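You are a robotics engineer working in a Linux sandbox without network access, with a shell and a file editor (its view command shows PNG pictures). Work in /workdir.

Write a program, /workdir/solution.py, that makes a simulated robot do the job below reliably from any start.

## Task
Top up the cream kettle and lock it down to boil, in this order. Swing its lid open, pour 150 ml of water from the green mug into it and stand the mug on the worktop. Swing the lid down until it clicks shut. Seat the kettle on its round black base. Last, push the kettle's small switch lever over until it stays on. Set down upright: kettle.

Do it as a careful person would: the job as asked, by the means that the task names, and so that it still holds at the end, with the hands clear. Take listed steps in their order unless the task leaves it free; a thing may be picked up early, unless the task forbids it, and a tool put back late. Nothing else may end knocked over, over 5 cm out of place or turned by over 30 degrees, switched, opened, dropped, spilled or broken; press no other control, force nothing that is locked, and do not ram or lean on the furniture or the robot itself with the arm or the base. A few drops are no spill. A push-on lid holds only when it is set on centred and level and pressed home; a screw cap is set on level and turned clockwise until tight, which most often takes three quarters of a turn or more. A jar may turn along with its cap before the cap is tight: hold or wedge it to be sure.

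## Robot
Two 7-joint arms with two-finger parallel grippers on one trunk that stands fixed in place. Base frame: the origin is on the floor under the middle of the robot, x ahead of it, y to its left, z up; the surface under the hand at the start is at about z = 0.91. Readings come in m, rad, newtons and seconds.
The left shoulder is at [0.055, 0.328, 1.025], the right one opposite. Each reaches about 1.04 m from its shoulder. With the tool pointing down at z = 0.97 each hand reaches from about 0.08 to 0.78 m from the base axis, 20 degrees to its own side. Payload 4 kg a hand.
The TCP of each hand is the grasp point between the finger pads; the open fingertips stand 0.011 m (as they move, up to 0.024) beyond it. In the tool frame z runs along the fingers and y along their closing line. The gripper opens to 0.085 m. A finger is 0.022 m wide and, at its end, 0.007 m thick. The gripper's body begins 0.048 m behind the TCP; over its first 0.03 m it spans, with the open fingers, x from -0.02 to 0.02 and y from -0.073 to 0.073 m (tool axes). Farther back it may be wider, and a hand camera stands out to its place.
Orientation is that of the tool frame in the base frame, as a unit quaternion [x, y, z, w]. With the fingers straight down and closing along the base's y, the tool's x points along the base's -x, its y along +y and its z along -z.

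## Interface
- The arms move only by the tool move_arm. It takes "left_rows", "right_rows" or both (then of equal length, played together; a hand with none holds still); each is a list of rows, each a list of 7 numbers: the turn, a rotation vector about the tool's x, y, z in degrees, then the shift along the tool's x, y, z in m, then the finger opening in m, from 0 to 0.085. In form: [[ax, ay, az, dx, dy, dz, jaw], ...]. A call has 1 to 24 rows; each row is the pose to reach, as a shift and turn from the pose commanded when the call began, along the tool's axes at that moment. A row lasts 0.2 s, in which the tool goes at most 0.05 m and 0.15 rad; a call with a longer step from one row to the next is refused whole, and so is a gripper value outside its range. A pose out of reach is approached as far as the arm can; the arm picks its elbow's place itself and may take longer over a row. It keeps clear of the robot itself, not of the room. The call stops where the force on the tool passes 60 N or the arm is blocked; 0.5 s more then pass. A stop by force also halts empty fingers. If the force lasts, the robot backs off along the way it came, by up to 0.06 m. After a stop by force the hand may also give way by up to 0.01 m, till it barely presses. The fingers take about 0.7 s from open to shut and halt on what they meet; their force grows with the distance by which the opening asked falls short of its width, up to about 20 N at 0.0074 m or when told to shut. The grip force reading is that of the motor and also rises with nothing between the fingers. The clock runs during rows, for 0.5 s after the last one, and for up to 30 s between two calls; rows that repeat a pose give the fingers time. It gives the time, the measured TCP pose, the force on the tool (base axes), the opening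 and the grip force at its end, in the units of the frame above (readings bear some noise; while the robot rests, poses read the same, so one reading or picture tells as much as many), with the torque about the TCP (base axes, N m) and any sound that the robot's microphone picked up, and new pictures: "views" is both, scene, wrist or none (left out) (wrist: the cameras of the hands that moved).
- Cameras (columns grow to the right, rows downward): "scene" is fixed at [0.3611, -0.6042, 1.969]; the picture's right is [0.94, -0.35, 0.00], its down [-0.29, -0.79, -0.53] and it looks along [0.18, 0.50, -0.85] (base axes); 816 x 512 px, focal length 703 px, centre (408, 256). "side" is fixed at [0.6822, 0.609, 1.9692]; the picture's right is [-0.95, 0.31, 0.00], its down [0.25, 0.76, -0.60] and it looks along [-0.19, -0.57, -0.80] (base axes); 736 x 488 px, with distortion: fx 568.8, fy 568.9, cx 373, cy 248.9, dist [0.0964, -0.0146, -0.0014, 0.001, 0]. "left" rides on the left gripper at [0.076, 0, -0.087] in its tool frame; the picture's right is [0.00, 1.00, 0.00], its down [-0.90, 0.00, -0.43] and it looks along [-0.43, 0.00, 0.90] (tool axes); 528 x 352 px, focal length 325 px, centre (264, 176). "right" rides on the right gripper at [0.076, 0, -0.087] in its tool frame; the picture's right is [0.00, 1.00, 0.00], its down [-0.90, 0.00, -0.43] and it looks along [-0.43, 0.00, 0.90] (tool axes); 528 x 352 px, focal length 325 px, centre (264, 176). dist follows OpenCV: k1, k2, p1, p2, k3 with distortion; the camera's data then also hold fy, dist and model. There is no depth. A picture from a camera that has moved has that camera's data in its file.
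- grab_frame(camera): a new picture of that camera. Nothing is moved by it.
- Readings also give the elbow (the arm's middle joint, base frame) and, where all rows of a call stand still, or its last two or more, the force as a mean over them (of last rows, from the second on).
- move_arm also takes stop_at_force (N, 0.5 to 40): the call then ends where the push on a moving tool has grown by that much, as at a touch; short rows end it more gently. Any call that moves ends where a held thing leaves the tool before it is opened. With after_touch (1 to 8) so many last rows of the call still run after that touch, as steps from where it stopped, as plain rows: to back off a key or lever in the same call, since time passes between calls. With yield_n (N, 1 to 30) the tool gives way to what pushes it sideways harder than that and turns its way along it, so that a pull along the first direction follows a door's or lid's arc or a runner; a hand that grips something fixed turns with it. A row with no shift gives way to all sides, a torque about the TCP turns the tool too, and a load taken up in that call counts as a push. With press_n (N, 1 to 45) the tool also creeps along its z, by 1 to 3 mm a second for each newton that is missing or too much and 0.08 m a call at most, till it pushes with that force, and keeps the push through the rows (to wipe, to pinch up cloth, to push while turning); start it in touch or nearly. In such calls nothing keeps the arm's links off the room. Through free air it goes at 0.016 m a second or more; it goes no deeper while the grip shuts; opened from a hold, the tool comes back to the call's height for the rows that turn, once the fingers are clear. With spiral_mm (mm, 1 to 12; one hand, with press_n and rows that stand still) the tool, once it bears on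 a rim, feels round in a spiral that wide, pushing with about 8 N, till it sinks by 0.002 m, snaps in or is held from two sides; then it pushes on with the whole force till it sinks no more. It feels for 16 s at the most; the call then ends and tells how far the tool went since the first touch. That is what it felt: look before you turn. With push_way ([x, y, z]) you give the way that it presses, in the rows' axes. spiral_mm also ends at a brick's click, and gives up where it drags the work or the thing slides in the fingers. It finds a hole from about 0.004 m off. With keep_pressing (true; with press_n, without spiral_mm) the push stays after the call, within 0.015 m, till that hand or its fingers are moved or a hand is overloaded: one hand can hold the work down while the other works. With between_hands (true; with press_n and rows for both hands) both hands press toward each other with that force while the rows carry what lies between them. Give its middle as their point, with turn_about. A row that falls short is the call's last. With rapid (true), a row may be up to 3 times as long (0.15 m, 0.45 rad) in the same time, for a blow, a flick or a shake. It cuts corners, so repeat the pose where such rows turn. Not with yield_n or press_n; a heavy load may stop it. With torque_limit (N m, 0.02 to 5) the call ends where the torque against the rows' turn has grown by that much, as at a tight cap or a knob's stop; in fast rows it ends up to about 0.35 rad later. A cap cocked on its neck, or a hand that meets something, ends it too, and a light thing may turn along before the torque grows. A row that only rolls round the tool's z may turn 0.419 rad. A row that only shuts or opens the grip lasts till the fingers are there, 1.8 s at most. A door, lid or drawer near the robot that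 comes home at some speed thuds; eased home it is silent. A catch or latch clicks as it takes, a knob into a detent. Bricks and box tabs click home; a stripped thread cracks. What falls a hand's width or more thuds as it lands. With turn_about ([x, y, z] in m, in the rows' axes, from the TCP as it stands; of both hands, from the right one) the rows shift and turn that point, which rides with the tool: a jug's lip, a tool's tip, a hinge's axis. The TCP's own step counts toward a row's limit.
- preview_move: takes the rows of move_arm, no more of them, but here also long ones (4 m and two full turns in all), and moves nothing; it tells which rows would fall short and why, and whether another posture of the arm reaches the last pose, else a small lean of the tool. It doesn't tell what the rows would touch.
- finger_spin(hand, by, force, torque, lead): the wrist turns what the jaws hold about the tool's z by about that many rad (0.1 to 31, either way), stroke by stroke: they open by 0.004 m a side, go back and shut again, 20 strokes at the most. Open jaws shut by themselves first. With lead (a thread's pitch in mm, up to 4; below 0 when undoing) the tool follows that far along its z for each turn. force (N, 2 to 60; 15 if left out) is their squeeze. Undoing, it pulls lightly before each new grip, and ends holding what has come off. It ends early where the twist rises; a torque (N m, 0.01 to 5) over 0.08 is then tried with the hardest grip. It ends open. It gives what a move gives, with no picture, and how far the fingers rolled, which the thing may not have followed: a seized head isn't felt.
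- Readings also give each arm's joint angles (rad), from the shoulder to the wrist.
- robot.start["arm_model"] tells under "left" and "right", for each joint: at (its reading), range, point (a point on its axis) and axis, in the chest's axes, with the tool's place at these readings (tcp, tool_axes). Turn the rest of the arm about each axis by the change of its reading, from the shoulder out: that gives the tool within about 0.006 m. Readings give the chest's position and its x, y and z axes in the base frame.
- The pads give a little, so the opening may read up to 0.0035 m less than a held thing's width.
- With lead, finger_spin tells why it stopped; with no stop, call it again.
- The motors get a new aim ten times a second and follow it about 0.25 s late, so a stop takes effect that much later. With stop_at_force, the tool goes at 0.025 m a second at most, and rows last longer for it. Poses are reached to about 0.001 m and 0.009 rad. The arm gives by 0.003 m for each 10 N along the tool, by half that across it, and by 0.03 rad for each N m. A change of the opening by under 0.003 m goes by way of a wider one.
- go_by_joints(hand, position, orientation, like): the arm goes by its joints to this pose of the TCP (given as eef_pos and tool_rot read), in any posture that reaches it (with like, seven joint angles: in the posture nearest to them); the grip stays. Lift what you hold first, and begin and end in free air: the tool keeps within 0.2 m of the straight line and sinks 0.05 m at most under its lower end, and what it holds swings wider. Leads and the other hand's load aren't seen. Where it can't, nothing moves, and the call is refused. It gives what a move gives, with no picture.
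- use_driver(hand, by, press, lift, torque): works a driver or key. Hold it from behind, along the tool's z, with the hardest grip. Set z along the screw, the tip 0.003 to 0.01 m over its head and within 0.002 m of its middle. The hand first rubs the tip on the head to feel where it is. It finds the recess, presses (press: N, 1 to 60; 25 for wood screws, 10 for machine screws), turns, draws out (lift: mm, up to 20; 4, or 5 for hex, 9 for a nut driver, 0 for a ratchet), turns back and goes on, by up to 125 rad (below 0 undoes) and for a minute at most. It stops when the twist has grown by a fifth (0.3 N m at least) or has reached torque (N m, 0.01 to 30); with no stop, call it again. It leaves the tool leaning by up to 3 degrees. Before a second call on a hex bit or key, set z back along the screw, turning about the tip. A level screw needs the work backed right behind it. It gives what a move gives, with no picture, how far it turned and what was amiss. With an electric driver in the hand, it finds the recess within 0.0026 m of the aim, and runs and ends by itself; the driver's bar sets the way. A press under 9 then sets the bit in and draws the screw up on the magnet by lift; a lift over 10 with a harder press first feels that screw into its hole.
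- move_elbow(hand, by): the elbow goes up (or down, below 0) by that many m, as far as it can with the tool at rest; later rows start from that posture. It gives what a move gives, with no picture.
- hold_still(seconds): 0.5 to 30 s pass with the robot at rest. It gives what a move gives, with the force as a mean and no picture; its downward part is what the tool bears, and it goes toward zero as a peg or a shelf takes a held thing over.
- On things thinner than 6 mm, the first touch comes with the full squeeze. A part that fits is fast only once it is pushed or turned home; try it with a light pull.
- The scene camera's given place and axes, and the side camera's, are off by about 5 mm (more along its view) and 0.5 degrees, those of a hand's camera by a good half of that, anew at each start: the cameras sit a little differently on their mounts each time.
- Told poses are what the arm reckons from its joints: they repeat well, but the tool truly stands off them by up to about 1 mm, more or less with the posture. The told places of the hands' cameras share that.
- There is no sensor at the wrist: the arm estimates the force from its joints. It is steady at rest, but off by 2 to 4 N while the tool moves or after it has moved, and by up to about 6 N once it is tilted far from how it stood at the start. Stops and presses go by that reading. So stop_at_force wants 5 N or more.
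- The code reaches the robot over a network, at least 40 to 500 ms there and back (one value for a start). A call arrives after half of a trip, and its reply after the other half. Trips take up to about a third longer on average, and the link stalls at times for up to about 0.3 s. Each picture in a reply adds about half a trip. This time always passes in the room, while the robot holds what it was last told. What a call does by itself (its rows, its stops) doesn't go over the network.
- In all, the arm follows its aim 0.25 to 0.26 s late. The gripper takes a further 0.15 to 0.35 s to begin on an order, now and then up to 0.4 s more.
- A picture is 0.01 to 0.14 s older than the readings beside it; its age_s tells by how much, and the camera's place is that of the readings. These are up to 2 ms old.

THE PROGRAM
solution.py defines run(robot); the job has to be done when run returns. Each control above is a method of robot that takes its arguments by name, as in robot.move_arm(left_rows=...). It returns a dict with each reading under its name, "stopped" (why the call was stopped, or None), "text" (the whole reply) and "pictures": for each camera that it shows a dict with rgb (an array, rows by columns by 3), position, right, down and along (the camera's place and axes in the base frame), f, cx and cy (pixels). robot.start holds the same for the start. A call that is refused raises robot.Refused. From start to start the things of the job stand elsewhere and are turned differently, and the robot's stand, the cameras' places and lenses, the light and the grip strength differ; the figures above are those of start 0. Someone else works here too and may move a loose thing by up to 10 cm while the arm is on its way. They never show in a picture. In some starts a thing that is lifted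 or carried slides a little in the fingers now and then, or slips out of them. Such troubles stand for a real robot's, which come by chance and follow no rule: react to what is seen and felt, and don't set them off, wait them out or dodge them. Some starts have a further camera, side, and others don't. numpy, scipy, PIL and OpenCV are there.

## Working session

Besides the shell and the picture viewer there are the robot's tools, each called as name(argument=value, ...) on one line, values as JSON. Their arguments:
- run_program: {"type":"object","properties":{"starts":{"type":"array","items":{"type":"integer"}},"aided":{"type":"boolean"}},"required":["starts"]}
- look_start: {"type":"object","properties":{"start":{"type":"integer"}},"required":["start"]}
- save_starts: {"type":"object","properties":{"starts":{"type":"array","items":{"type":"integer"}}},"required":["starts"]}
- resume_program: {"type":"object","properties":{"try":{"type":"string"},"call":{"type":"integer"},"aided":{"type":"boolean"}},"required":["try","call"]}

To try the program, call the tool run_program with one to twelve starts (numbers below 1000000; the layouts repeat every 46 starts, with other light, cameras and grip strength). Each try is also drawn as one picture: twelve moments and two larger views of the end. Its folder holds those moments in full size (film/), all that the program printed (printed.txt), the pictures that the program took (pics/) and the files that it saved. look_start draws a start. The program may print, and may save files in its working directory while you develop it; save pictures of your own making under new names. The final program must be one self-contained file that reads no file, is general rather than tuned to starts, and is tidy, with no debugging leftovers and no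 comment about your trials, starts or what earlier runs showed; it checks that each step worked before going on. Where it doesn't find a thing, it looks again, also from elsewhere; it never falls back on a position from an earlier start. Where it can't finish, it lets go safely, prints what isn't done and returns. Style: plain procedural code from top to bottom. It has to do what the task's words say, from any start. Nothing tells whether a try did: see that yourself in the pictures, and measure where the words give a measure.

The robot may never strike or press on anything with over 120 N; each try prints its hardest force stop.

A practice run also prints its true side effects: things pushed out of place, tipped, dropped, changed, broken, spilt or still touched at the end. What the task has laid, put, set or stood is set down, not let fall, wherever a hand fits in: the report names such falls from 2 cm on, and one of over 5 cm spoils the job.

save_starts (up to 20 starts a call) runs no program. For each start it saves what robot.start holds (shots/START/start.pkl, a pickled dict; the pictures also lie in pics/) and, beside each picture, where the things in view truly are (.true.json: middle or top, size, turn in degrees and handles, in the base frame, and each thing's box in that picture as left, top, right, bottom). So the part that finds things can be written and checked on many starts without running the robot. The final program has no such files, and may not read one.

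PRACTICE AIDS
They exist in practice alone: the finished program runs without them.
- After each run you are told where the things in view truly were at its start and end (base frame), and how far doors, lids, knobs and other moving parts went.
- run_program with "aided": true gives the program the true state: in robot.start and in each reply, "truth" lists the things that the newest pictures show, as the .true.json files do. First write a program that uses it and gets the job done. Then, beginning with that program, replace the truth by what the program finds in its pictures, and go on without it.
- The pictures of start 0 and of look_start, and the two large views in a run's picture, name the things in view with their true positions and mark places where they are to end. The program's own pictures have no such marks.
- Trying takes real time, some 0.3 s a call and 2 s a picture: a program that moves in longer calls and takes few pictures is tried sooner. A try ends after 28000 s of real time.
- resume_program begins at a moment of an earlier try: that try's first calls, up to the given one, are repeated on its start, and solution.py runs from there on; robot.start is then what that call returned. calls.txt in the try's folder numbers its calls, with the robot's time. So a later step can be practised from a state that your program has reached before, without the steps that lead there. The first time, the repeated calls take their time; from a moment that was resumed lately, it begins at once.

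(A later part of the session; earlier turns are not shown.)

```bash
cd /workdir/dev; cat src/70_job.py
```

```text
# ---------------------------------------------------------------- taking hold and letting go

def begin(bot, plan, name):
    """Bring a plan's hand to the first pose of its path."""
    if not np.isfinite(plan.cost):
        raise Setback(f"neither hand can get at the {name}")
    bot.planned = dict(bot.things)
    rest(bot, other_hand(plan.hand))
    set_jaw(bot, plan.hand, plan.jaw)
    travel(bot, plan.hand, plan.joints)


def reach(bot, plan, name):
    """Bring the hand to a plan's grip, looking on the way; gives the path, moved along with the thing."""
    begin(bot, plan, name)
    for stop in (1, 2):
        path = look(bot, name)[name] @ np.linalg.inv(bot.planned[name]) @ plan.path
        bot.plan = plan
        if feel(bot, plan.hand, [path[stop]], 12):
            raise Setback(f"the hand met something on its way to the {name}")
    return path


def check_hold(bot, part, width):
    if abs(bot.width[bot.plan.hand] - width) > 0.005:
        raise Setback(f"the {part} is not between the fingers")


def pinch(bot, part, width):
    set_jaw(bot, bot.plan.hand, 0)
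    check_hold(bot, part, width)


def held(bot):
    """The pose of the thing that is being carried."""
    return bot.tool[bot.plan.hand] @ np.linalg.inv(bot.plan.grip)


def let_go(bot):
    """Free the fingers of the hand that is at work, and draw it back."""
    plan, bot.plan = bot.plan, None
    if plan:
        set_jaw(bot, plan.hand, plan.jaw)
        glide(bot, plan.hand, way_in(bot.aim[plan.hand], 0.06)[1::-1], speed=0.08)


def stand_back(bot):
    let_go(bot)
    for hand in HANDS:
        rest(bot, hand)


# ---------------------------------------------------------------- the mug

def take_mug(bot, plan):
    """Grip the mug and, while it still stands, learn how far off the hand's camera sees it; gives the water in it."""
    reach(bot, plan, "mug")
    pinch(bot, "mug", 2 * MUG_RADIUS)
    seen, water = gauge(bot, plan.hand, held(bot))
    mug = bot.things["mug"] = standing(*apply(seen, MUG_HEIGHT * UP)[:2], yaw_of(seen))
    plan.bias, plan.grip = np.linalg.inv(seen) @ mug, np.linalg.inv(mug) @ bot.tool[plan.hand]
    return water


def check_mug(bot):
    """See how the mug sits in the fingers by now; gives the water in it."""
    plan = bot.plan
    seen, water = gauge(bot, plan.hand, held(bot) @ np.linalg.inv(plan.bias))
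    plan.grip = np.linalg.inv(seen @ plan.bias) @ bot.tool[plan.hand]
    return water


def carry_mug(bot, goal):
    """Move the mug to the goal, starting and ending gently."""
    hand, grip = bot.plan.hand, bot.plan.grip
    check_hold(bot, "mug", 2 * MUG_RADIUS)
    steps = in_steps([bot.aim[hand] @ np.linalg.inv(grip), goal], 0.001, 0.006)
    shares = np.linspace(0, 1, len(steps) // 12 + 4)[1:]
    eased = (len(steps) - 1) * np.sin(shares * np.pi / 2) ** 2
    glide(bot, hand, [steps[round(number)] @ grip for number in eased], speed=0.24, spin=0.72)


def stand_mug(bot, spot):
    """Lower the mug until it stands at the spot, however it now sits in the fingers."""
    plan = bot.plan
    carry_mug(bot, raised(spot, 0.02))
    with contextlib.suppress(Setback):
        check_mug(bot)
    if not feel(bot, plan.hand, [raised(spot, 0.004) @ plan.grip], 8):
        feel(bot, plan.hand, [raised(spot, -0.003) @ plan.grip], 6, speed=0.006)
    bot.things["mug"] = spot


def shift_mug(bot, plan):
    take_mug(bot, plan)
    spot = bot.things["mug"]
    try:
        carry_mug(bot, raised(spot, plan.lift))
        carry_mug(bot, raised(plan.goal, plan.lift))
        spot = plan.goal
    finally:
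        stand_mug(bot, spot)


def tilt_that_keeps(water):
    """The tilt at which so many millilitres stay in the mug."""
    return np.radians(np.interp(water, [0, 25, 57, 86, 117, 177, 200, 320], [81, 74, 69, 64, 59, 50, 46, 15]))


def tip_mug(bot, water, keep):
    """Tip the mug over the kettle in one even pour, till it keeps about so much of its water, and right it."""
    plan = bot.plan
    brim, last = tilt_that_keeps(water), tilt_that_keeps(keep) + POUR_LEAD
    steady = min(brim + 0.14, last)
    rows = np.cumsum([0, 2, brim / 0.08, 5, (last - steady) / 0.032 + 0.1, 3, (last - 0.3) / 0.135, 3, 2])
    tilts = np.interp(np.arange(1, rows[-1] + 1), rows, [0, 0.06, brim - 0.175, steady, last, last, 0.3, 0.05, 0])
    poses = [pouring_pose(bot.things["kettle"], plan.direction, plan.lip, tilt) @ plan.grip for tilt in tilts]
    for part in np.split(poses, [int(rows[2])]):
        if play(bot, plan.hand, part):
            raise Setback("the pouring was stopped")


def pour(bot):
    plan = best_plan(bot, plan_pour)
    if plan.cost > 5.5 and rearrange(bot, move_before_filling(bot)):
        return
    water = take_mug(bot, plan)
    spot, bot.mugful = bot.things["mug"], bot.mugful or water
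    try:
        carry_mug(bot, raised(spot, MUG_LIFT))
        for over_kettle in (False, True, True, True, False):
            pause(bot, 1.5)
            water = check_mug(bot)
            bot.poured = bot.mugful - water
            if bot.poured > WANTED_ML - SPARE_ML:
                break
            look(bot, "kettle", mug=held(bot))
            if not bot.lid:
                raise Setback("the lid does not stand open")
            carry_mug(bot, pouring_pose(bot.things["kettle"], plan.direction, plan.lip, 0))
            if over_kettle:
                tip_mug(bot, water, bot.mugful - WANTED_ML)
    finally:
        carry_mug(bot, raised(spot, MUG_LIFT))
        stand_mug(bot, spot)


# ---------------------------------------------------------------- the kettle

def slide_kettle(bot, plan):
    path = reach(bot, plan, "kettle")
    pinch(bot, "kettle", HANDLE_WIDTH)
    drift = np.linspace(place(path[2]) - place(plan.path[2]), 0 * UP, len(path) - 4)
    way = np.array(path[2:-2])
    way[:, :3, 3] = place(np.array(plan.path[2:-2])) + drift
    glide(bot, plan.hand, way[1:], speed=0.05, spin=0.4)
    bot.things["kettle"] = plan.goal


def rearrange(bot, move):
    """Make the move, if there is one; tells whether there was."""
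    if move:
        (slide_kettle if move.thing == "kettle" else shift_mug)(bot, move)
    return bool(move)


def swing_lid(bot, angle):
    plan = best_plan(bot, plan_lid, bot.lid, angle)
    path = reach(bot, plan, "kettle")
    pinch(bot, "lid's knob", KNOB_WIDTH)
    glide(bot, plan.hand, path[3:-3], speed=0.05, spin=0.5)
    feel(bot, plan.hand, [path[-3]], 12, speed=0.01)
    check_hold(bot, "lid's knob", KNOB_WIDTH)
    bot.lid = LID_OPEN * (angle > 0)
    if bot.lid:
        bot.clicks = 0


def open_lid(bot):
    if not rearrange(bot, move_before_filling(bot)):
        swing_lid(bot, LID_OPEN + LID_OVERRUN)


def shut_lid(bot):
    """Swing the lid down once the mug has its last place; a lid that is down without a click is raised again."""
    if not bot.lid:
        swing_lid(bot, LID_OPEN + LID_OVERRUN)
    elif not rearrange(bot, shift_before_carrying(bot, lever_costs(bot))):
        swing_lid(bot, -LID_OVERRUN)


def hooking_poses(kettle, side):
    """The tool's poses from the slack fingers in the handle to those that just bear the kettle."""
    return [kettle @ hook_grip(side, roll) for roll in np.linspace(0, HOOK_ROLL, 5)]


def steer_kettle(bot):
    """Bring the hanging kettle over the middle of the base, and down to just over its rim."""
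    hand, expected = bot.plan.hand, held(bot)
    kettle = look(bot, "base", kettle=expected).get("kettle", expected)
    shift = place(bot.things["base"]) + HOVER_Z * UP - place(kettle)
    glide(bot, hand, [make_pose(shift * [1, 1, 0]) @ bot.aim[hand], make_pose(shift) @ bot.aim[hand]], speed=0.03)


def carry_kettle(bot, plan):
    """Hook the kettle and set it on its base; after a setback it is taken back to where it stood."""
    path = reach(bot, plan, "kettle")
    hand, spot, way_back = plan.hand, bot.things["kettle"], []
    set_jaw(bot, hand, JAW_OPEN)
    unladen = bot.force[hand][2]
    try:
        glide(bot, hand, [*hooking_poses(spot, plan.side), path[3]], speed=0.025, spin=0.15)
        way_back = [path[3]]
        if unladen - bot.force[hand][2] < 6:
            raise Setback("the kettle does not hang on the fingers")
        look(bot, "base", kettle=held(bot))
        for station in plan.path[4:6]:
            glide(bot, hand, [station], speed=0.07, spin=0.3)
            way_back.insert(0, station)
        steer_kettle(bot)
        spot, way_back = standing(*place(bot.aim[hand] @ np.linalg.inv(plan.grip))[:2], plan.yaw, BASE_SEAT_Z), []
    finally:
        glide(bot, hand, way_back, speed=0.07, spin=0.3)
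        glide(bot, hand, hooking_poses(spot, plan.side)[::-1], speed=0.015, spin=0.15)
        bot.things["kettle"] = spot


def seat_kettle(bot):
    levers = lever_costs(bot)
    if off_base(bot.things) > BASE_RADIUS and rearrange(bot, slide_before_carrying(bot, levers)):
        return
    plan = best_plan(bot, plan_carry, levers)
    if np.isfinite(plan.cost) or not rearrange(bot, shift_before_carrying(bot, levers)):
        carry_kettle(bot, plan)
        bot.presses = 0


def switch_on(bot):
    plan = best_plan(bot, plan_press)
    path = reach(bot, plan, "kettle")
    feel(bot, plan.hand, [raised(path[3], -0.016)], 12, speed=0.01)
    glide(bot, plan.hand, path[2::-1], speed=0.06)
    bot.plan = None
    set_jaw(bot, plan.hand, 0.045)
    bot.lever = LEVER_ON * lamp_is_lit(bot, plan.hand)
    bot.presses += 1


# ---------------------------------------------------------------- the job

def off_seat(bot):
    """How far the kettle's foot is, at the most, from where it belongs on the base."""
    kettle, foot = bot.things["kettle"], lathe((KETTLE_RADIUS, 0))
    return np.linalg.norm(apply(kettle, foot) - apply(seat_pose(bot, yaw_of(kettle)), foot), axis=1).max()


def steps_left(bot):
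    """The parts of the job that are not done, in their order."""
    filled = bot.poured > WANTED_ML - SPARE_ML
    steps = [("open the lid", open_lid, filled or bot.lid),
             ("pour the water", pour, filled),
             ("shut the lid", shut_lid, filled and not bot.lid and bot.clicks),
             ("seat the kettle", seat_kettle, bot.lever or not missing(bot) and off_seat(bot) < 0.014 and bot.presses < 2),
             ("switch it on", switch_on, bot.lever)]
    return {words: step for words, step, done in steps if not done}


def run(robot):
    bot = wake(robot)
    tries = collections.Counter()
    while TRIES not in tries.values():
        words = "find the things"
        try:
            stand_back(bot)
            survey(bot)
            if not steps_left(bot):
                break
            words, step = next(iter(steps_left(bot).items()))
            step(bot)
        except (Setback, robot.Refused) as trouble:
            print(f"Could not {words}: {trouble}")
        tries[words] += 1
    with contextlib.suppress(Setback, robot.Refused):
        stand_back(bot)
    if steps_left(bot):
        print("Not done:", ", ".join(steps_left(bot)))
    else:
        print(f"Done, with {bot.poured:.0f} ml poured.")
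```

```bash
cd /workdir/dev; cat src/50_see.py
```

```text
# ---------------------------------------------------------------- what things look like
# A thing is drawn as convex parts, each a tint and a cloud of corners.

def lathe(*profile):
    """Corners of a round part, from its radii and heights."""
    return np.vstack([radius * heading(degrees_range(0, 350, 10)) + height * UP for radius, height in profile])


def box(low, high):
    return np.array(list(itertools.product(*zip(low, high))))


def tubes(tint, line, radius):
    ball = lathe(*radius * heading(degrees_range(-90, 90, 30))[:, :2])[::3]
    return [(tint, np.vstack([a + ball, b + ball])) for a, b in zip(line[:-1], line[1:])]


def moved(pose, parts):
    return [(tint, apply(pose, corners)) for tint, corners in parts]


def lever_pose(kettle, lever):
    return kettle @ make_pose(turn=UP * LEVER_BEARING) @ turn_about(LEVER_PIVOT, LEFT * lever)


@functools.cache
def drawings(lid, lever):
    """The parts of each thing in its own frame, the round ones first."""
    rim = lathe((0.06, KETTLE_RIM_Z))
    cover = np.maximum(lathe((0.0595, 0.197), (0.0595, 0.2), (0.04, 0.206), (0.01, 0.209)), [-0.04, -1, 0])
    paddle = LEVER_PADDLE + box((-0.018, -0.012, -0.006), (0.01, 0.012, 0))
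    ear = 0.032 * heading(degrees_range(-90, 90, 30))[:, [0, 2, 1]] + [0.0395, 0, 0.054]
    return {"kitchen": [("bright", box((0, -1.5, 0), (0.62, 0, 0))), ("dark", SINK)],
            "mug": [("green", lathe((0.036, 0), (0.04, MUG_HEIGHT))), ("light", lathe(MUG_RIM)),
                    *tubes("green", ear, 0.0055)],
            "mill": [("brown", lathe((0.028, 0), (0.017, 0.12))), ("brown", lathe((0.02, 0.125), (0.02, 0.165)))],
            "kettle": [("dark", lathe((KETTLE_RADIUS, 0), (KETTLE_RADIUS, 0.013))), ("cream", lathe((0.0765, 0.013), (0.06, 0.19))),
                       ("dark", rim), ("dark", np.vstack([rim[15:22], [-0.077, 0, 0.194]])),
                       *tubes("dark", KETTLE_HANDLE, 0.0115), ("dark", apply(lever_pose(np.eye(4), lever), paddle)),
                       ("dark", apply(lid_pose(np.eye(4), lid), cover))],
            "base": [("dark", lathe((BASE_RADIUS, 0), (BASE_RADIUS, BASE_RIM_Z)))]}


def blinds(bot):
    """The parts of the robot and of the kitchen that may hide things."""
    microwave = [("blind", box((0.09, 0.08, 0), (0.5, 0.55, 0.21)))]
    parts = moved(bot.things["kitchen"], microwave) if "kitchen" in bot.things else []
    for hand in HANDS:
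        _, (points,), _ = forward(bot.arm[hand], bot.joints[hand])
        half, tip = bot.width[hand] / 2, fingertip(max(bot.width[hand], 0))
        pad = box((-0.013, half - 0.002, tip - 0.04), (0.013, half + 0.012, tip + 0.002))
        links = np.vstack([box((-0.017, half - 0.002, tip - 0.045), (0.017, half + 0.028, tip - 0.035)),
                           box((-0.021, 0, -0.09), (0.021, 0.068, -0.08))])
        fingers = [("blind", corners * [1, side, 1]) for corners in (pad, links) for side in (-1, 1)]
        camera = ("blind", box((0.03, -0.025, -0.17), (0.1, 0.025, -0.088)))
        parts += moved(bot.tool[hand], [*fingers, camera, ("blind", lathe((0.04, -0.08), (0.055, -0.3)))])
        parts += tubes("blind", points[[1, 3, 5]], 0.06)
    return parts


# ---------------------------------------------------------------- edges in pictures

def take_view(bot, camera):
    """A new picture without colour cast or distortion, and the camera's pose (x right, y down, z along)."""
    shot = bot.robot.grab_frame(camera=camera)["pictures"][camera]
    lens = np.array([[shot["f"], 0, shot["cx"] - 0.5], [0, shot.get("fy", shot["f"]), shot["cy"] - 0.5], [0, 0, 1]])
    rgb = cv2.undistort(np.float32(shot["rgb"]), lens, np.array(shot.get("dist", [0.0] * 5)))
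    rgb = cv2.GaussianBlur(rgb, (0, 0), 0.7)
    grey = rgb.mean(2, keepdims=True)
    cast = bot.casts.setdefault(camera, np.median((rgb / (grey + 1))[grey[..., 0] >= np.median(grey)], axis=0))
    pose = pose_along(shot["position"], shot["along"], np.array(shot["right"]))
    return SimpleNamespace(rgb=rgb / cast, lens=lens, pose=pose,
                           doubt=HAND_CAMERA_DOUBT if camera in HANDS else FIXED_CAMERA_DOUBT)


def depth_of(view, points):
    return (points - place(view.pose)) @ axis(view.pose, 2)


def project(view, points):
    rays = (points - place(view.pose)) @ view.pose[:3, :3] @ view.lens.T
    return np.float32(rays[..., :2] / np.maximum(rays[..., 2:], 1e-4))


def colours_at(view, points):
    """The colours at rows of points; outside the picture they are not numbers."""
    return cv2.remap(view.rgb, project(view, points), None, cv2.INTER_LINEAR, borderValue=[np.nan] * 3)


def numbers_at(view, canvas, points):
    return cv2.remap(canvas, project(view, points), None, cv2.INTER_NEAREST, borderValue=1)


def outline(view, things, hiding=(), faint=False):
    """The edges that the things' parts would show: points, directions across them, tints, and the things' numbers."""
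    eye, canvas = place(view.pose), np.zeros(view.rgb.shape[:2], np.uint8)
    parts = [(owner, *part) for owner, parts in enumerate([*things, hiding]) for part in parts]
    parts.sort(key=lambda part: -np.linalg.norm(part[2].mean(0) - eye) - (part[1] == "bright"))
    rows = [np.zeros((0, 8))]
    for number, (owner, tint, corners) in enumerate(parts, 2):
        corners = corners[depth_of(view, corners) > 0.03]
        if len(corners) > 2:
            loop = corners[cv2.convexHull(project(view, corners), returnPoints=False)[:, 0]]
            cv2.fillConvexPoly(canvas, np.int32(8 * project(view, loop)), number, shift=3)
            sides = np.roll(loop, -1, 0) - loop
            ends = np.cumsum(np.linalg.norm(sides, axis=1))
            stations = np.arange(0.002, ends[-1] * (tint != "blind"), 0.02 if ends[-1] > 1 else 0.004)
            side = np.searchsorted(ends, stations)
            points = loop[side] + sides[side] + unit(sides[side]) * (stations - ends[side])[:, None]
            rows.append(np.column_stack([points, unit(np.cross(sides[side], points - eye)),
                                         np.tile([number, owner], (len(side), 1))]))
    points, across, (numbers, owners) = np.vstack(rows)[:, :3], np.vstack(rows)[:, 3:6], np.vstack(rows)[:, 6:].T
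    grain = depth_of(view, points) / view.lens[0, 0]
    tints = np.array([TINTS[tint] for tint in ("light", "blind", *(part[1] for part in parts))])
    inner, outer = (numbers_at(view, canvas, np.array([[eye, *(points + side * grain[:, None] * across)]]))[0, 1:]
                    for side in (-0.6, 1.3))
    steps = tints[inner] - tints[outer]
    shown = (inner == numbers) & (np.abs(steps).sum(1) > 0) & ((steps != TINTS["cream"]).any(1) | faint)
    return SimpleNamespace(points=points[shown], across=across[shown], tints=steps[shown], grain=grain[shown],
                           owners=owners[shown].astype(int), canvas=canvas)


def find_edges(view, edges, reach):
    """How far off each point of an outline the picture's edge lies, and how plainly it shows (0 to 1)."""
    if not len(edges.points):
        return np.zeros((2, 0))
    offsets, gap = np.linspace(-reach, reach, 33), np.maximum(1.5 * edges.grain, reach / 16)[:, None]
    inner, outer = (colours_at(view, edges.points[:, None] + (offsets + side * gap)[..., None] * edges.across[:, None])
                    for side in (-1, 1))
    light = np.nan_to_num(np.maximum(inner, outer).mean(2)).max(1, keepdims=True) + 10
    contrast = np.nan_to_num(((inner - outer) * edges.tints[:, None]).sum(2)) / light
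    best = (contrast * (1 - 0.3 * (offsets / reach) ** 2)).argmax(1)
    return offsets[best], np.clip(4 * contrast[np.arange(len(best)), best] - 0.5, 0, 1) * (best % 32 > 0)


def evidence(views, parts, others, reach):
    """The number of points of the parts' outlines that have an edge near them, less those that have none."""
    outlines = [(view, outline(view, [parts], others)) for view in views]
    return sum((2 * find_edges(view, edges, reach)[1] - 1)[edges.owners == 0].sum() for view, edges in outlines)


def adjusted(pose, change):
    """The pose shifted by the first three numbers and turned on the spot by the last three."""
    return make_pose(change[:3]) @ turn_about(place(pose), change[3:]) @ pose


def fit(views, poses, parts, doubts, hiding=(), reaches=(0.018, 0.009, 0.005, 0.003)):
    """Move things and cameras, within their doubts, till the outlines lie on the pictures' edges.

    Gives the things' poses, the views, and for each thing how many points of its outline fit and do not fit.
    """
    count, doubts = len(poses), np.concatenate([*doubts, *(view.doubt for view in views)])
    changes = np.zeros((count + len(views), 6))
    for reach in reaches:
        things = [moved(adjusted(*pair), drawing) for *pair, drawing in zip(poses, changes, parts)]
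        found = []
        for number, view in enumerate(views, count):
            view = changed(view, pose=adjusted(view.pose, changes[number]))
            edges = outline(view, things, hiding)
            rates = np.zeros((len(edges.points), *changes.shape))
            for column, sign, centre in ((edges.owners, 1, place(np.array(poses))[edges.owners]), (number, -1, place(view.pose))):
                rates[np.arange(len(rates)), column] = sign * np.hstack([edges.across, np.cross(edges.points - centre, edges.across)])
            found.append([rates.reshape(-1, changes.size), *find_edges(view, edges, reach), edges.grain, edges.owners])
        rates, offsets, plain, grain, owners = map(np.concatenate, zip(*found))
        wanted, misses, noise = offsets + rates @ changes.ravel(), 0 * offsets, np.hypot(0.0005, 0.4 * grain)
        for leeway in reach * np.array([1, 0.5, 0.3, 0.2, 0.1]):
            weighted = (rates * doubts).T * plain / (3 * noise) ** 2 / (1 + (misses / (leeway + noise)) ** 2) ** 2
            changes = doubts * np.linalg.solve(weighted @ (rates * doubts) + np.eye(len(doubts)), weighted @ wanted)
            misses, changes = wanted - rates @ changes, changes.reshape(-1, 6)
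    fitting = plain * (np.abs(misses) < 0.001 + 2 * noise)
    return ([adjusted(*pair) for pair in zip(poses, changes)],
            [changed(view, pose=adjusted(view.pose, change)) for view, change in zip(views, changes[count:])],
            np.column_stack([np.bincount(owners, share, count) for share in (fitting, 1 - fitting)]))


def search(bot, views, name, others):
    """The pose on the worktop's level at which a thing's outline shows best, beside the other things."""
    parts, hiding = drawings(bot.lid, bot.lever)[name], blinds(bot)
    for other, pose in others.items():
        hiding += [("blind", corners) for _, corners in moved(pose, drawings(bot.lid, bot.lever)[other])]
    middle = standing(0.3, 0.3) if name == "kitchen" else standing(0.6, -0.05)
    spots = place(middle) + np.mgrid[-0.45:0.45:0.008, -0.5:0.5:0.008, 0:1].reshape(3, -1).T
    scores = np.zeros(len(spots))
    for view in views:
        edges, hidden = outline(view, [moved(middle, parts[:ROUND_PARTS[name]])], faint=True), outline(view, [], hiding).canvas
        some = slice(0, None, len(edges.points) // 60 + 1)
        if len(edges.points):
            turns = (bearing(spots - place(view.pose)) - bearing(place(middle) - place(view.pose))) * (name != "kitchen")
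            turns = np.swapaxes(Rotation.from_rotvec(UP * turns[:, None]).as_matrix(), 1, 2)
            sides = [spots[:, None] + (edges.points - place(middle) + side * edges.across)[some] @ turns
                     for side in (-0.007, 0.007)]
            inner, outer = (colours_at(view, points) for points in sides)
            contrast = ((inner - outer) * edges.tints[some]).sum(2) / (np.maximum(inner, outer).sum(2) / 3 + 10)
            shown = numbers_at(view, hidden, sides[0]) == 0
            scores += (np.nan_to_num(np.clip(contrast, -0.3, 0.7) - 0.1) * shown).mean(1)
    poses = [standing(*spots[scores.argmax(), :2], yaw)
             for yaw in degrees_range(0, 350 * (len(parts) > ROUND_PARTS[name]), 10)]
    return max(poses, key=lambda pose: evidence(views, moved(pose, parts), hiding, 0.009))


# ---------------------------------------------------------------- finding things

def off_base(things):
    return np.linalg.norm((place(things["kettle"]) - place(things["base"]))[:2])


def refit(bot, views, things, carried):
    """Fit the loose things at once and tell how the lid stands; gives the poses of those that the pictures bear out."""
    names, parts, hiding = list(things), drawings(bot.lid, bot.lever), blinds(bot)
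    doubts = {name: ROUND_DOUBT if name in ("base", "mill") else STANDING_DOUBT for name in names}
    doubts.update(dict.fromkeys(carried.keys() & doubts, CARRIED_DOUBT))
    if {"kettle", "base"} <= things.keys() - carried and off_base(things) < 2 * BASE_RADIUS:
        doubts["kettle"] = LOOSE_DOUBT
    poses, views, counts = fit(views, list(things.values()), [parts[name] for name in names], doubts.values(), hiding)
    if "kettle" in names and counts[names.index("kettle"), 0] > 80:
        *body, lid = moved(poses[names.index("kettle")], drawings(LID_OPEN, bot.lever)["kettle"])
        bot.lid = LID_OPEN * (evidence(views, [lid], body + hiding, 0.005) + 10 * np.sign(bot.lid - 0.1) > 0)
    return {name: pose for name, pose, (good, bad) in zip(names, poses, counts)
            if good > 1.5 * bad + (-10 if name in bot.things else 20)}


def observe(bot, **carried):
    """Take pictures, and find again what is no longer where it was; gives the poses, also of what is carried."""
    views = [take_view(bot, camera) for camera in bot.cameras]
    if "kitchen" not in bot.things:
        bot.things = refit(bot, views, {"kitchen": search(bot, views, "kitchen", {})}, carried)
    known = {name: pose for name, pose in {**bot.things, **carried}.items() if name != "kitchen"}
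    seen = known and refit(bot, views, known, carried)
    lost = [name for name in LOOSE_THINGS if name not in {**carried, **seen}]
    for name in lost:
        bot.things.pop(name, None)
        seen[name] = search(bot, views, name, {**carried, **seen})
    if lost:
        seen = refit(bot, views, seen, carried)
    bot.things.update({name: pose for name, pose in seen.items() if name not in carried})
    return seen


def missing(bot):
    return [name for name in ("kitchen", "kettle", "mug", "base") if name not in bot.things]


def survey(bot):
    """Find the things of the job, and look from other places for those that do not show."""
    observe(bot)
    for x, y in itertools.product((0.45, 0.7), (0.2, -0.25)):
        if missing(bot):
            with contextlib.suppress(Setback):
                begin(bot, best_plan(bot, plan_view, [x, y, WORKTOP_Z], 0.55), "worktop")
            observe(bot)
    if missing(bot):
        raise Setback("no " + " and no ".join(missing(bot)) + " is in sight")


def look(bot, name, **carried):
    """Make sure that the thing named is there, and that nothing has been moved since the step was planned."""
    seen = observe(bot, **carried)
    if name not in seen:
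        raise Setback(f"the {name} is no longer in sight")
    for thing in seen.keys() & bot.planned.keys() - carried.keys():
        distance, angle = gap_between(bot.planned[thing], seen[thing])
        if distance > 0.025 or thing == name and angle > 0.25:
            raise Setback(f"the {thing} is not where it was")
    return seen


def gauge(bot, hand, mug):
    """The pose of the mug in the fingers, near the one given, and how many millilitres it holds."""
    views, doubt = [changed(take_view(bot, hand), doubt=np.zeros(6))], LOOSE_DOUBT[:5] + [0]
    rim, water = [("rim", lathe(MUG_RIM))], [("water", lathe((MUG_BORE, 0)))]
    fits = [fit(views, [raised(mug, -sunk)], [rim], [doubt], (), (0.012, 0.008, 0.004, 0.002, 0.001)) for sunk in (0, 0.012)]
    (mug,), _, ((good, _),) = max(fits, key=lambda result: result[2][0, 0])
    if good < 15:
        raise Setback("the mug's rim does not show between the fingers")
    levels = [make_pose(apply(mug, UP * level)) for level in np.arange(MUG_FLOOR_Z, 0.085, 0.002)]
    surface = max(levels, key=lambda pose: evidence(views, moved(pose, water), (), 0.0012))
    blue = views[0].rgb[..., 2]
    glints = ndimage.binary_dilation(blue > 1.1 * ndimage.grey_opening(blue, 7), iterations=3)
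    views[0].rgb[glints] = np.nan
    (surface,), _, _ = fit(views, [surface], [water], [LEVEL_DOUBT], (), (0.003, 0.002, 0.001))
    level = place(np.linalg.inv(mug) @ surface)[2]
    return mug, 1e6 * np.pi * MUG_BORE ** 2 * (level - MUG_FLOOR_Z)


def flat_grid(reach):
    """A level square of points, a millimetre apart."""
    x, y = np.mgrid[-reach:reach + 1, -reach:reach + 1] / 1000
    return np.stack([x, y, 0 * x], -1)


def lamp_is_lit(bot, hand):
    """Whether the hand's camera shows a bright dot on the lever's paddle, with dark all round it."""
    paddle = apply(lever_pose(bot.things["kettle"], LEVER_ON), LEVER_PADDLE + flat_grid(20))
    blue = np.nan_to_num(colours_at(take_view(bot, hand), paddle)[..., 2])
    ring = np.abs(np.linalg.norm(flat_grid(7), axis=-1) - 0.0065) < 0.0007
    return (blue > 1.5 * ndimage.maximum_filter(blue, footprint=ring, mode="constant", cval=255) + 30).any()
```

```bash
cd /workdir/dev; cat build.sh dbg.py spyrun.py watch.py /tmp/p.py /tmp/half.py /tmp/seat.py t_plan.py t_hv.py ev.sh st.sh; nproc; ls ../runs | tail -20
```

```text
#!/bin/bash
# build.sh [extra dev files...]  : concatenates dev/src/*.py (+ extras) into solution.py
cd /workdir; python3 - "$@" <<'P'
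import sys,glob
parts=[open(f).read().strip('\n') for f in sorted(glob.glob('dev/src/*.py'))+sys.argv[1:]]
open('solution.py','w').write('\n\n\n'.join(parts)+'\n')
P
python3 -m py_compile solution.py
# ---- development only
import builtins as _b, time as _time, pickle as _pickle, sys as _sys
_log=open('log.txt','w')
np.set_printoptions(suppress=True,precision=4,linewidth=200)
def dbg(*a): _b.print(*a,file=_log,flush=True)
TRUTH={}
def _things(r):
    for t in r.get('truth',None) or []:
        TRUTH[t['name']+(' top' if 'top' in t else '')]=t
class Spy:
    def __init__(s,robot):
        s.r=robot; s.start=dict(robot.start); s.t0=_time.time()
        if 'arm_model' not in s.start: dbg('no arm model'); s.start['arm_model']=_pickle.load(open('/workdir/shots/0/start.pkl','rb'))['arm_model']
        s.Refused=robot.Refused; s.n=0; s.hs=HANDS; _things(robot.start); s.last=robot.start
    def __getattr__(s,name):
        def call(**k):
            who=[]; f=_sys._getframe(1)
            while f and f.f_code.co_name!='run': who.append(f.f_code.co_name); f=f.f_back
            who=[w for w in who if w not in('play','glide','travel','go_to','<listcomp>','<genexpr>')][:2]
            try: r=getattr(s.r,name)(**k)
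            except s.Refused as e: dbg('  REFUSED',name,who,e); raise
            s.n+=1; _things(r)
            if name=='grab_frame':
                _pickle.dump(dict(cam=k['camera'],pic=dict(r['pictures'][k['camera']]),last={a:b for a,b in s.last.items() if a not in('pictures','truth')},truth=dict(TRUTH),fresh=[t['name'] for t in r.get('truth',None) or []],who=who),open(f"g{s.n:03d}_{k['camera']}.pkl",'wb'))
            if 't' in r:
                s.last=r
                hs=[k['hand']] if 'hand' in k else [h for h in HANDS if h+'_rows' in k] or s.hs
                s.hs=hs
                extra=[l for l in r['text'].split('\n') if not l.startswith(('left_','right_','chest','t:','left joints','right joints','stops so','hardest'))]
                for h in hs:
                    dbg(f"  #{s.n} {r['t']} ({_time.time()-s.t0:.0f}) {name[:2]} {'<'.join(who)} {h[0]}",r[h+'_eef_pos'],'F',r.get(h+'_mean force',r[h+'_ft_force']),'T',r[h+'_wrist_torque'],'w',r[h+'_gripper_width'],r[h+'_finger_force'],*(['dq',np.abs(np.array(k['like'])-r[h+'_joint angles']).max().round(2)] if 'like' in k else []),'q',np.round(r[h+'_joint angles'],2).tolist(),*extra)
            return r
        return call
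KP=np.array([[0.0315,0,0.098],[0.1251,0,0.113],[0.0616,0,0.199],[0.0359,-0.0625,0.022],[-0.0128,0,0.222]])
def true_kettle():
    T=TRUTH; M=KP.copy(); M[4]=apply(turn_about(HINGE,LEFT*np.radians(T['kettle lid']['now'])),M[4])
    P=np.array([T['kettle']['centre'],T['kettle']['handles'][0],T['kettle lid']['pivot'],T['kettle switch']['pivot'] if 'kettle switch' in T else [0,0,0],T['kettle lid']['handles'][0]])
    if abs(np.linalg.norm(P[3]-P[0])-np.linalg.norm(M[3]-M[0]))>0.0015 or abs(np.linalg.norm(P[3]-P[1])-np.linalg.norm(M[3]-M[1]))>0.0015: P=P[[0,1,2,4]];M=M[[0,1,2,4]]
    R=Rotation.align_vectors(P-P.mean(0),M-M.mean(0))[0]
    if T['kettle']['tilt']==0: R=Rotation.from_euler('z',R.as_euler('ZYX')[0])
    return make_pose(P.mean(0)-R.apply(M.mean(0)),R.as_rotvec())
def show(pose): return f"{place(pose).round(4)} ypr {Rotation.from_matrix(pose[:3,:3]).as_euler('ZYX',degrees=True).round(1)}"
def true_things():
    T=TRUTH; m=T['mug']; y=np.radians(m['yaw']); c=np.array(m['centre'])-0.019*heading(y)
    C=np.array(T['microwave power dial']['centre'])-[0.36,0.527,0]+[0.228,0.3785,0]
    mill=T['pepper mill']['centre'] if 'pepper mill' in T else C+[0.52,-0.388,0]
    return dict(kettle=true_kettle(),mug=standing(c[0],c[1],y),base=standing(*T['kettle base top']['top'][:2]),kitchen=standing(C[0],C[1]),mill=standing(*mill[:2]))
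def preload(s):
    import json
    for c in['left','right','side','scene']: _things(dict(truth=json.load(open(f'/workdir/shots/{s}/pics/000_{c}.true.json'))['things']))
_run=run; _wake=wake; PRESET={}; MAXFAIL=[2]
def wake(robot):
    bot=_wake(robot); vars(bot).update(PRESET); return bot
def print(*a,**k):
    _b.print(*a,**k); dbg('PRINT',*a)
    if str(a[0]).startswith('Could not'):
        MAXFAIL[0]-=1
        if MAXFAIL[0]<0: raise KeyboardInterrupt
def run(robot):
    try: _run(Spy(robot))
    except KeyboardInterrupt: _b.print('dev abort')
# ---- development only: log what the vision finds against the truth
_observe,_gauge,_lamp,_steer,_begin=observe,gauge,lamp_is_lit,steer_kettle,begin
def _e(a,b):
    d=(place(a)-place(b))*1000; r=np.degrees(turn_between(b,a)); return d,r
def observe(bot,**c):
    t=_time.process_time(); seen=_observe(bot,**c); out=[]
    try: T=true_things()
    except KeyError: T={}
    for n,p in {**bot.things,**seen}.items():
        if n in T and not (n=='mug' and c.keys()&{'mug'}):
            d,r=_e(p,T[n]); out.append(f"{n[:3]} {d[0]:.0f},{d[1]:.0f}"+(f",{d[2]:.0f} t{np.hypot(*r[:2]):.1f}" if n=='kettle' and abs(d[2])+np.hypot(*r[:2])>0.15 else '')+(f" y{r[2]:.1f}" if n in('kettle','mug') else ''))
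        elif n not in T: out.append(f"{n[:3]} {place(p)[0]:.3f},{place(p)[1]:.3f}"+(f" y{np.degrees(yaw_of(p)):.0f}" if n in('kettle','mug') else ''))
    if not missing(bot) and off_base(bot.things)<0.1: out.append(f"OFFSEAT {off_seat(bot)*1000:.1f}"+(f" true {off_seat(changed(bot,things=T))*1000:.1f}" +' '+show(T['kettle'])+_tb() if T else ''))
    dbg('    SEE',' | '.join(out),'lid',round(np.degrees(bot.lid)),TRUTH.get('kettle lid',{}).get('now'),*(['MISSING',*[n for n in('kitchen',*LOOSE_THINGS) if n not in {**bot.things,**seen} or n in c and n not in seen]] if len(bot.things)<5 or c.keys()-seen.keys() else []),f'{_time.process_time()-t:.1f}s')
    return seen
def gauge(bot,hand,mug):
    m,w=_gauge(bot,hand,mug); d,r=_e(m,mug); dbg('    GAUGE',f'{w:.1f} ml',d.round(1),r.round(1)); return m,w
def lamp_is_lit(bot,hand):
    r=_lamp(bot,hand); dbg('    LAMP',r); return r
def steer_kettle(*a):
    r=_steer(*a); dbg('    STEER',_tb(),show(true_kettle()) if TRUTH else ''); return r
def begin(bot,plan,name):
    dbg('BEGIN',_sys._getframe(1).f_code.co_name.replace('reach',_sys._getframe(2).f_code.co_name),getattr(plan,'hand','-'),round(plan.cost,1)); _begin(bot,plan,name)
def _tb():
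    b=TRUTH.get('kettle base top'); return f" B{b['top']} {b['yaw']}" if b else ''
MAXFAIL[0]=4
_wake2=wake
def wake(robot):
    bot=_wake2(robot)
    if int(abs(robot.start['pictures']['scene']['position'][0])*1e4+0.5)%2 and 'side' in bot.cameras: bot.cameras.remove('side'); _b.print('no side')
    return bot
MAXFAIL[0]=2
PRESET.update(poured=150,clicks=1)
TRIES=6
import sys,time; sys.path.insert(0,'/workdir/dev')
from mock import *
S=load_solution()
def bot_of(s):
    S.TRUTH.clear(); bot=S.wake(S.Spy(Mock(S,s))); bot.things=S.true_things(); bot.joints=dict(bot.rest); return bot
if __name__=='__main__':
  for s in map(int,sys.argv[1:]):
    bot=bot_of(s); T=bot.things; out=[]
    def tm(name,f):
        t=time.time(); r=f(); out.append(f"{name} {getattr(r,'hand','-')[0]} {getattr(r,'cost',0):.1f} ({time.time()-t:.1f})"); return r
    tm('lid',lambda:S.best_plan(bot,S.plan_lid,0,S.LID_OPEN)); p=tm('pour',lambda:S.best_plan(bot,S.plan_pour))
    lv=tm('lev',lambda:S.lever_costs(bot)); tm('carry',lambda:S.best_plan(bot,S.plan_carry,lv))
    print(s,'K',S.place(T['kettle'])[:2].round(2),round(np.degrees(S.yaw_of(T['kettle']))),'M',S.place(T['mug'])[:2].round(2),round(np.degrees(S.yaw_of(T['mug']))),'B',S.place(T['base'])[:2].round(2),*out,''.join(str(min(9,int(c))) if np.isfinite(c) else '.' for c in lv.values()),flush=True)
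from t_plan import *
import re,glob
bot=bot_of(12); A=bot.arm
for run in ['039_start92012','026_start3','030_start3','039_start138002','039_start184033']:
    n=0
    for l in open(f'/workdir/runs/{run}/log.txt'):
        g=re.match(r' +#(\d+) .*(?:carry_kettle|steer).*? ([lr]) (\[[^]]*\]) F (\[[^]]*\]).* q (\[[^]]*\])',l)
        if g and eval(g[4])[2]<-3 and n<9:
            n+=1; h={'l':'left','r':'right'}[g[2]]; print(run,g[1],g[3],eval(g[4])[2],S.shoulder_strain(A[h],np.array(eval(g[5])),S.KETTLE_LOAD).round(3),'blocked'*('blocked' in l))
for s in (12,25):
    bot=bot_of(s); out=[]; lev=S.lever_costs(bot)
    for h in S.HANDS:
        sol=S.surroundings(S.supposing(bot,mug=None),h,'kettle')
        for yaw in S.degrees_range(0,350,10):
            for side in(-1,1):
                sw=S.degrees_range(-120,120,10); T=np.tile(S.raised(S.seat_pose(bot,yaw),0.0)@S.hook_grip(side,S.HOOK_ROLL),(len(sw),1,1))
                q,m=S.follow(A[h],S.postures(A[h],T,sw),T,3); st=S.shoulder_strain(A[h],q,S.KETTLE_LOAD); ok=(m<0.002)&(S.arm_room(A[h],q,sol,S.hand_balls(0.06))>0.008)
                if ok.any(): i=np.where(ok,st,9).argmin(); out.append((round(float(st[i]),3),h,round(np.degrees(yaw)),side,round(np.degrees(sw[i])),round(float(lev.get(yaw,-1)),1),q[i].round(1).tolist()))
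    print(s,*sorted(out)[:8],sep='\n  ')
#!/bin/bash
# ev.sh run : events only
grep -E "^(BEGIN|PRINT|    (SEE|GAUGE|LAMP|CORD|STEER)|  REFUSED)|heard|stopped" /workdir/runs/$1/log.txt | sed -e 's/ q \[[^]]*\]//; s/ T \[[^]]*\]//; s/; the commanded pose is now the measured one//; s/: the force on the tool changed by as much as was asked/ touch/' | tr -s ' ' | cut -c1-${2:-200}
#!/bin/bash
for r in "$@"; do echo "== $r"; ./ev.sh $r 400 | awk '/OFFSEAT/{l=$0; next} /BEGIN|PRINT/{if(l)print l; l=""} /STEER/{l=""} /BEGIN (nudge|carry|switch|slide|take)|CORD|STEER|PRINT|MISSING|stopped|LAMP/{print}' | sed -e 's/SEE kit.*| ket/ket/; s/ lid 0 -*0.0 0..s//' | cut -c1-190; done
2
028_start13
029_start13
030_start3
031_start3
032_start13
033_start3
034_start3
035_start13
036_start3
037_start13
038_start10
038_start23
038_start27
038_start7
039_start138002
039_start184033
039_start230016
039_start276020
039_start46025
039_start92012
```

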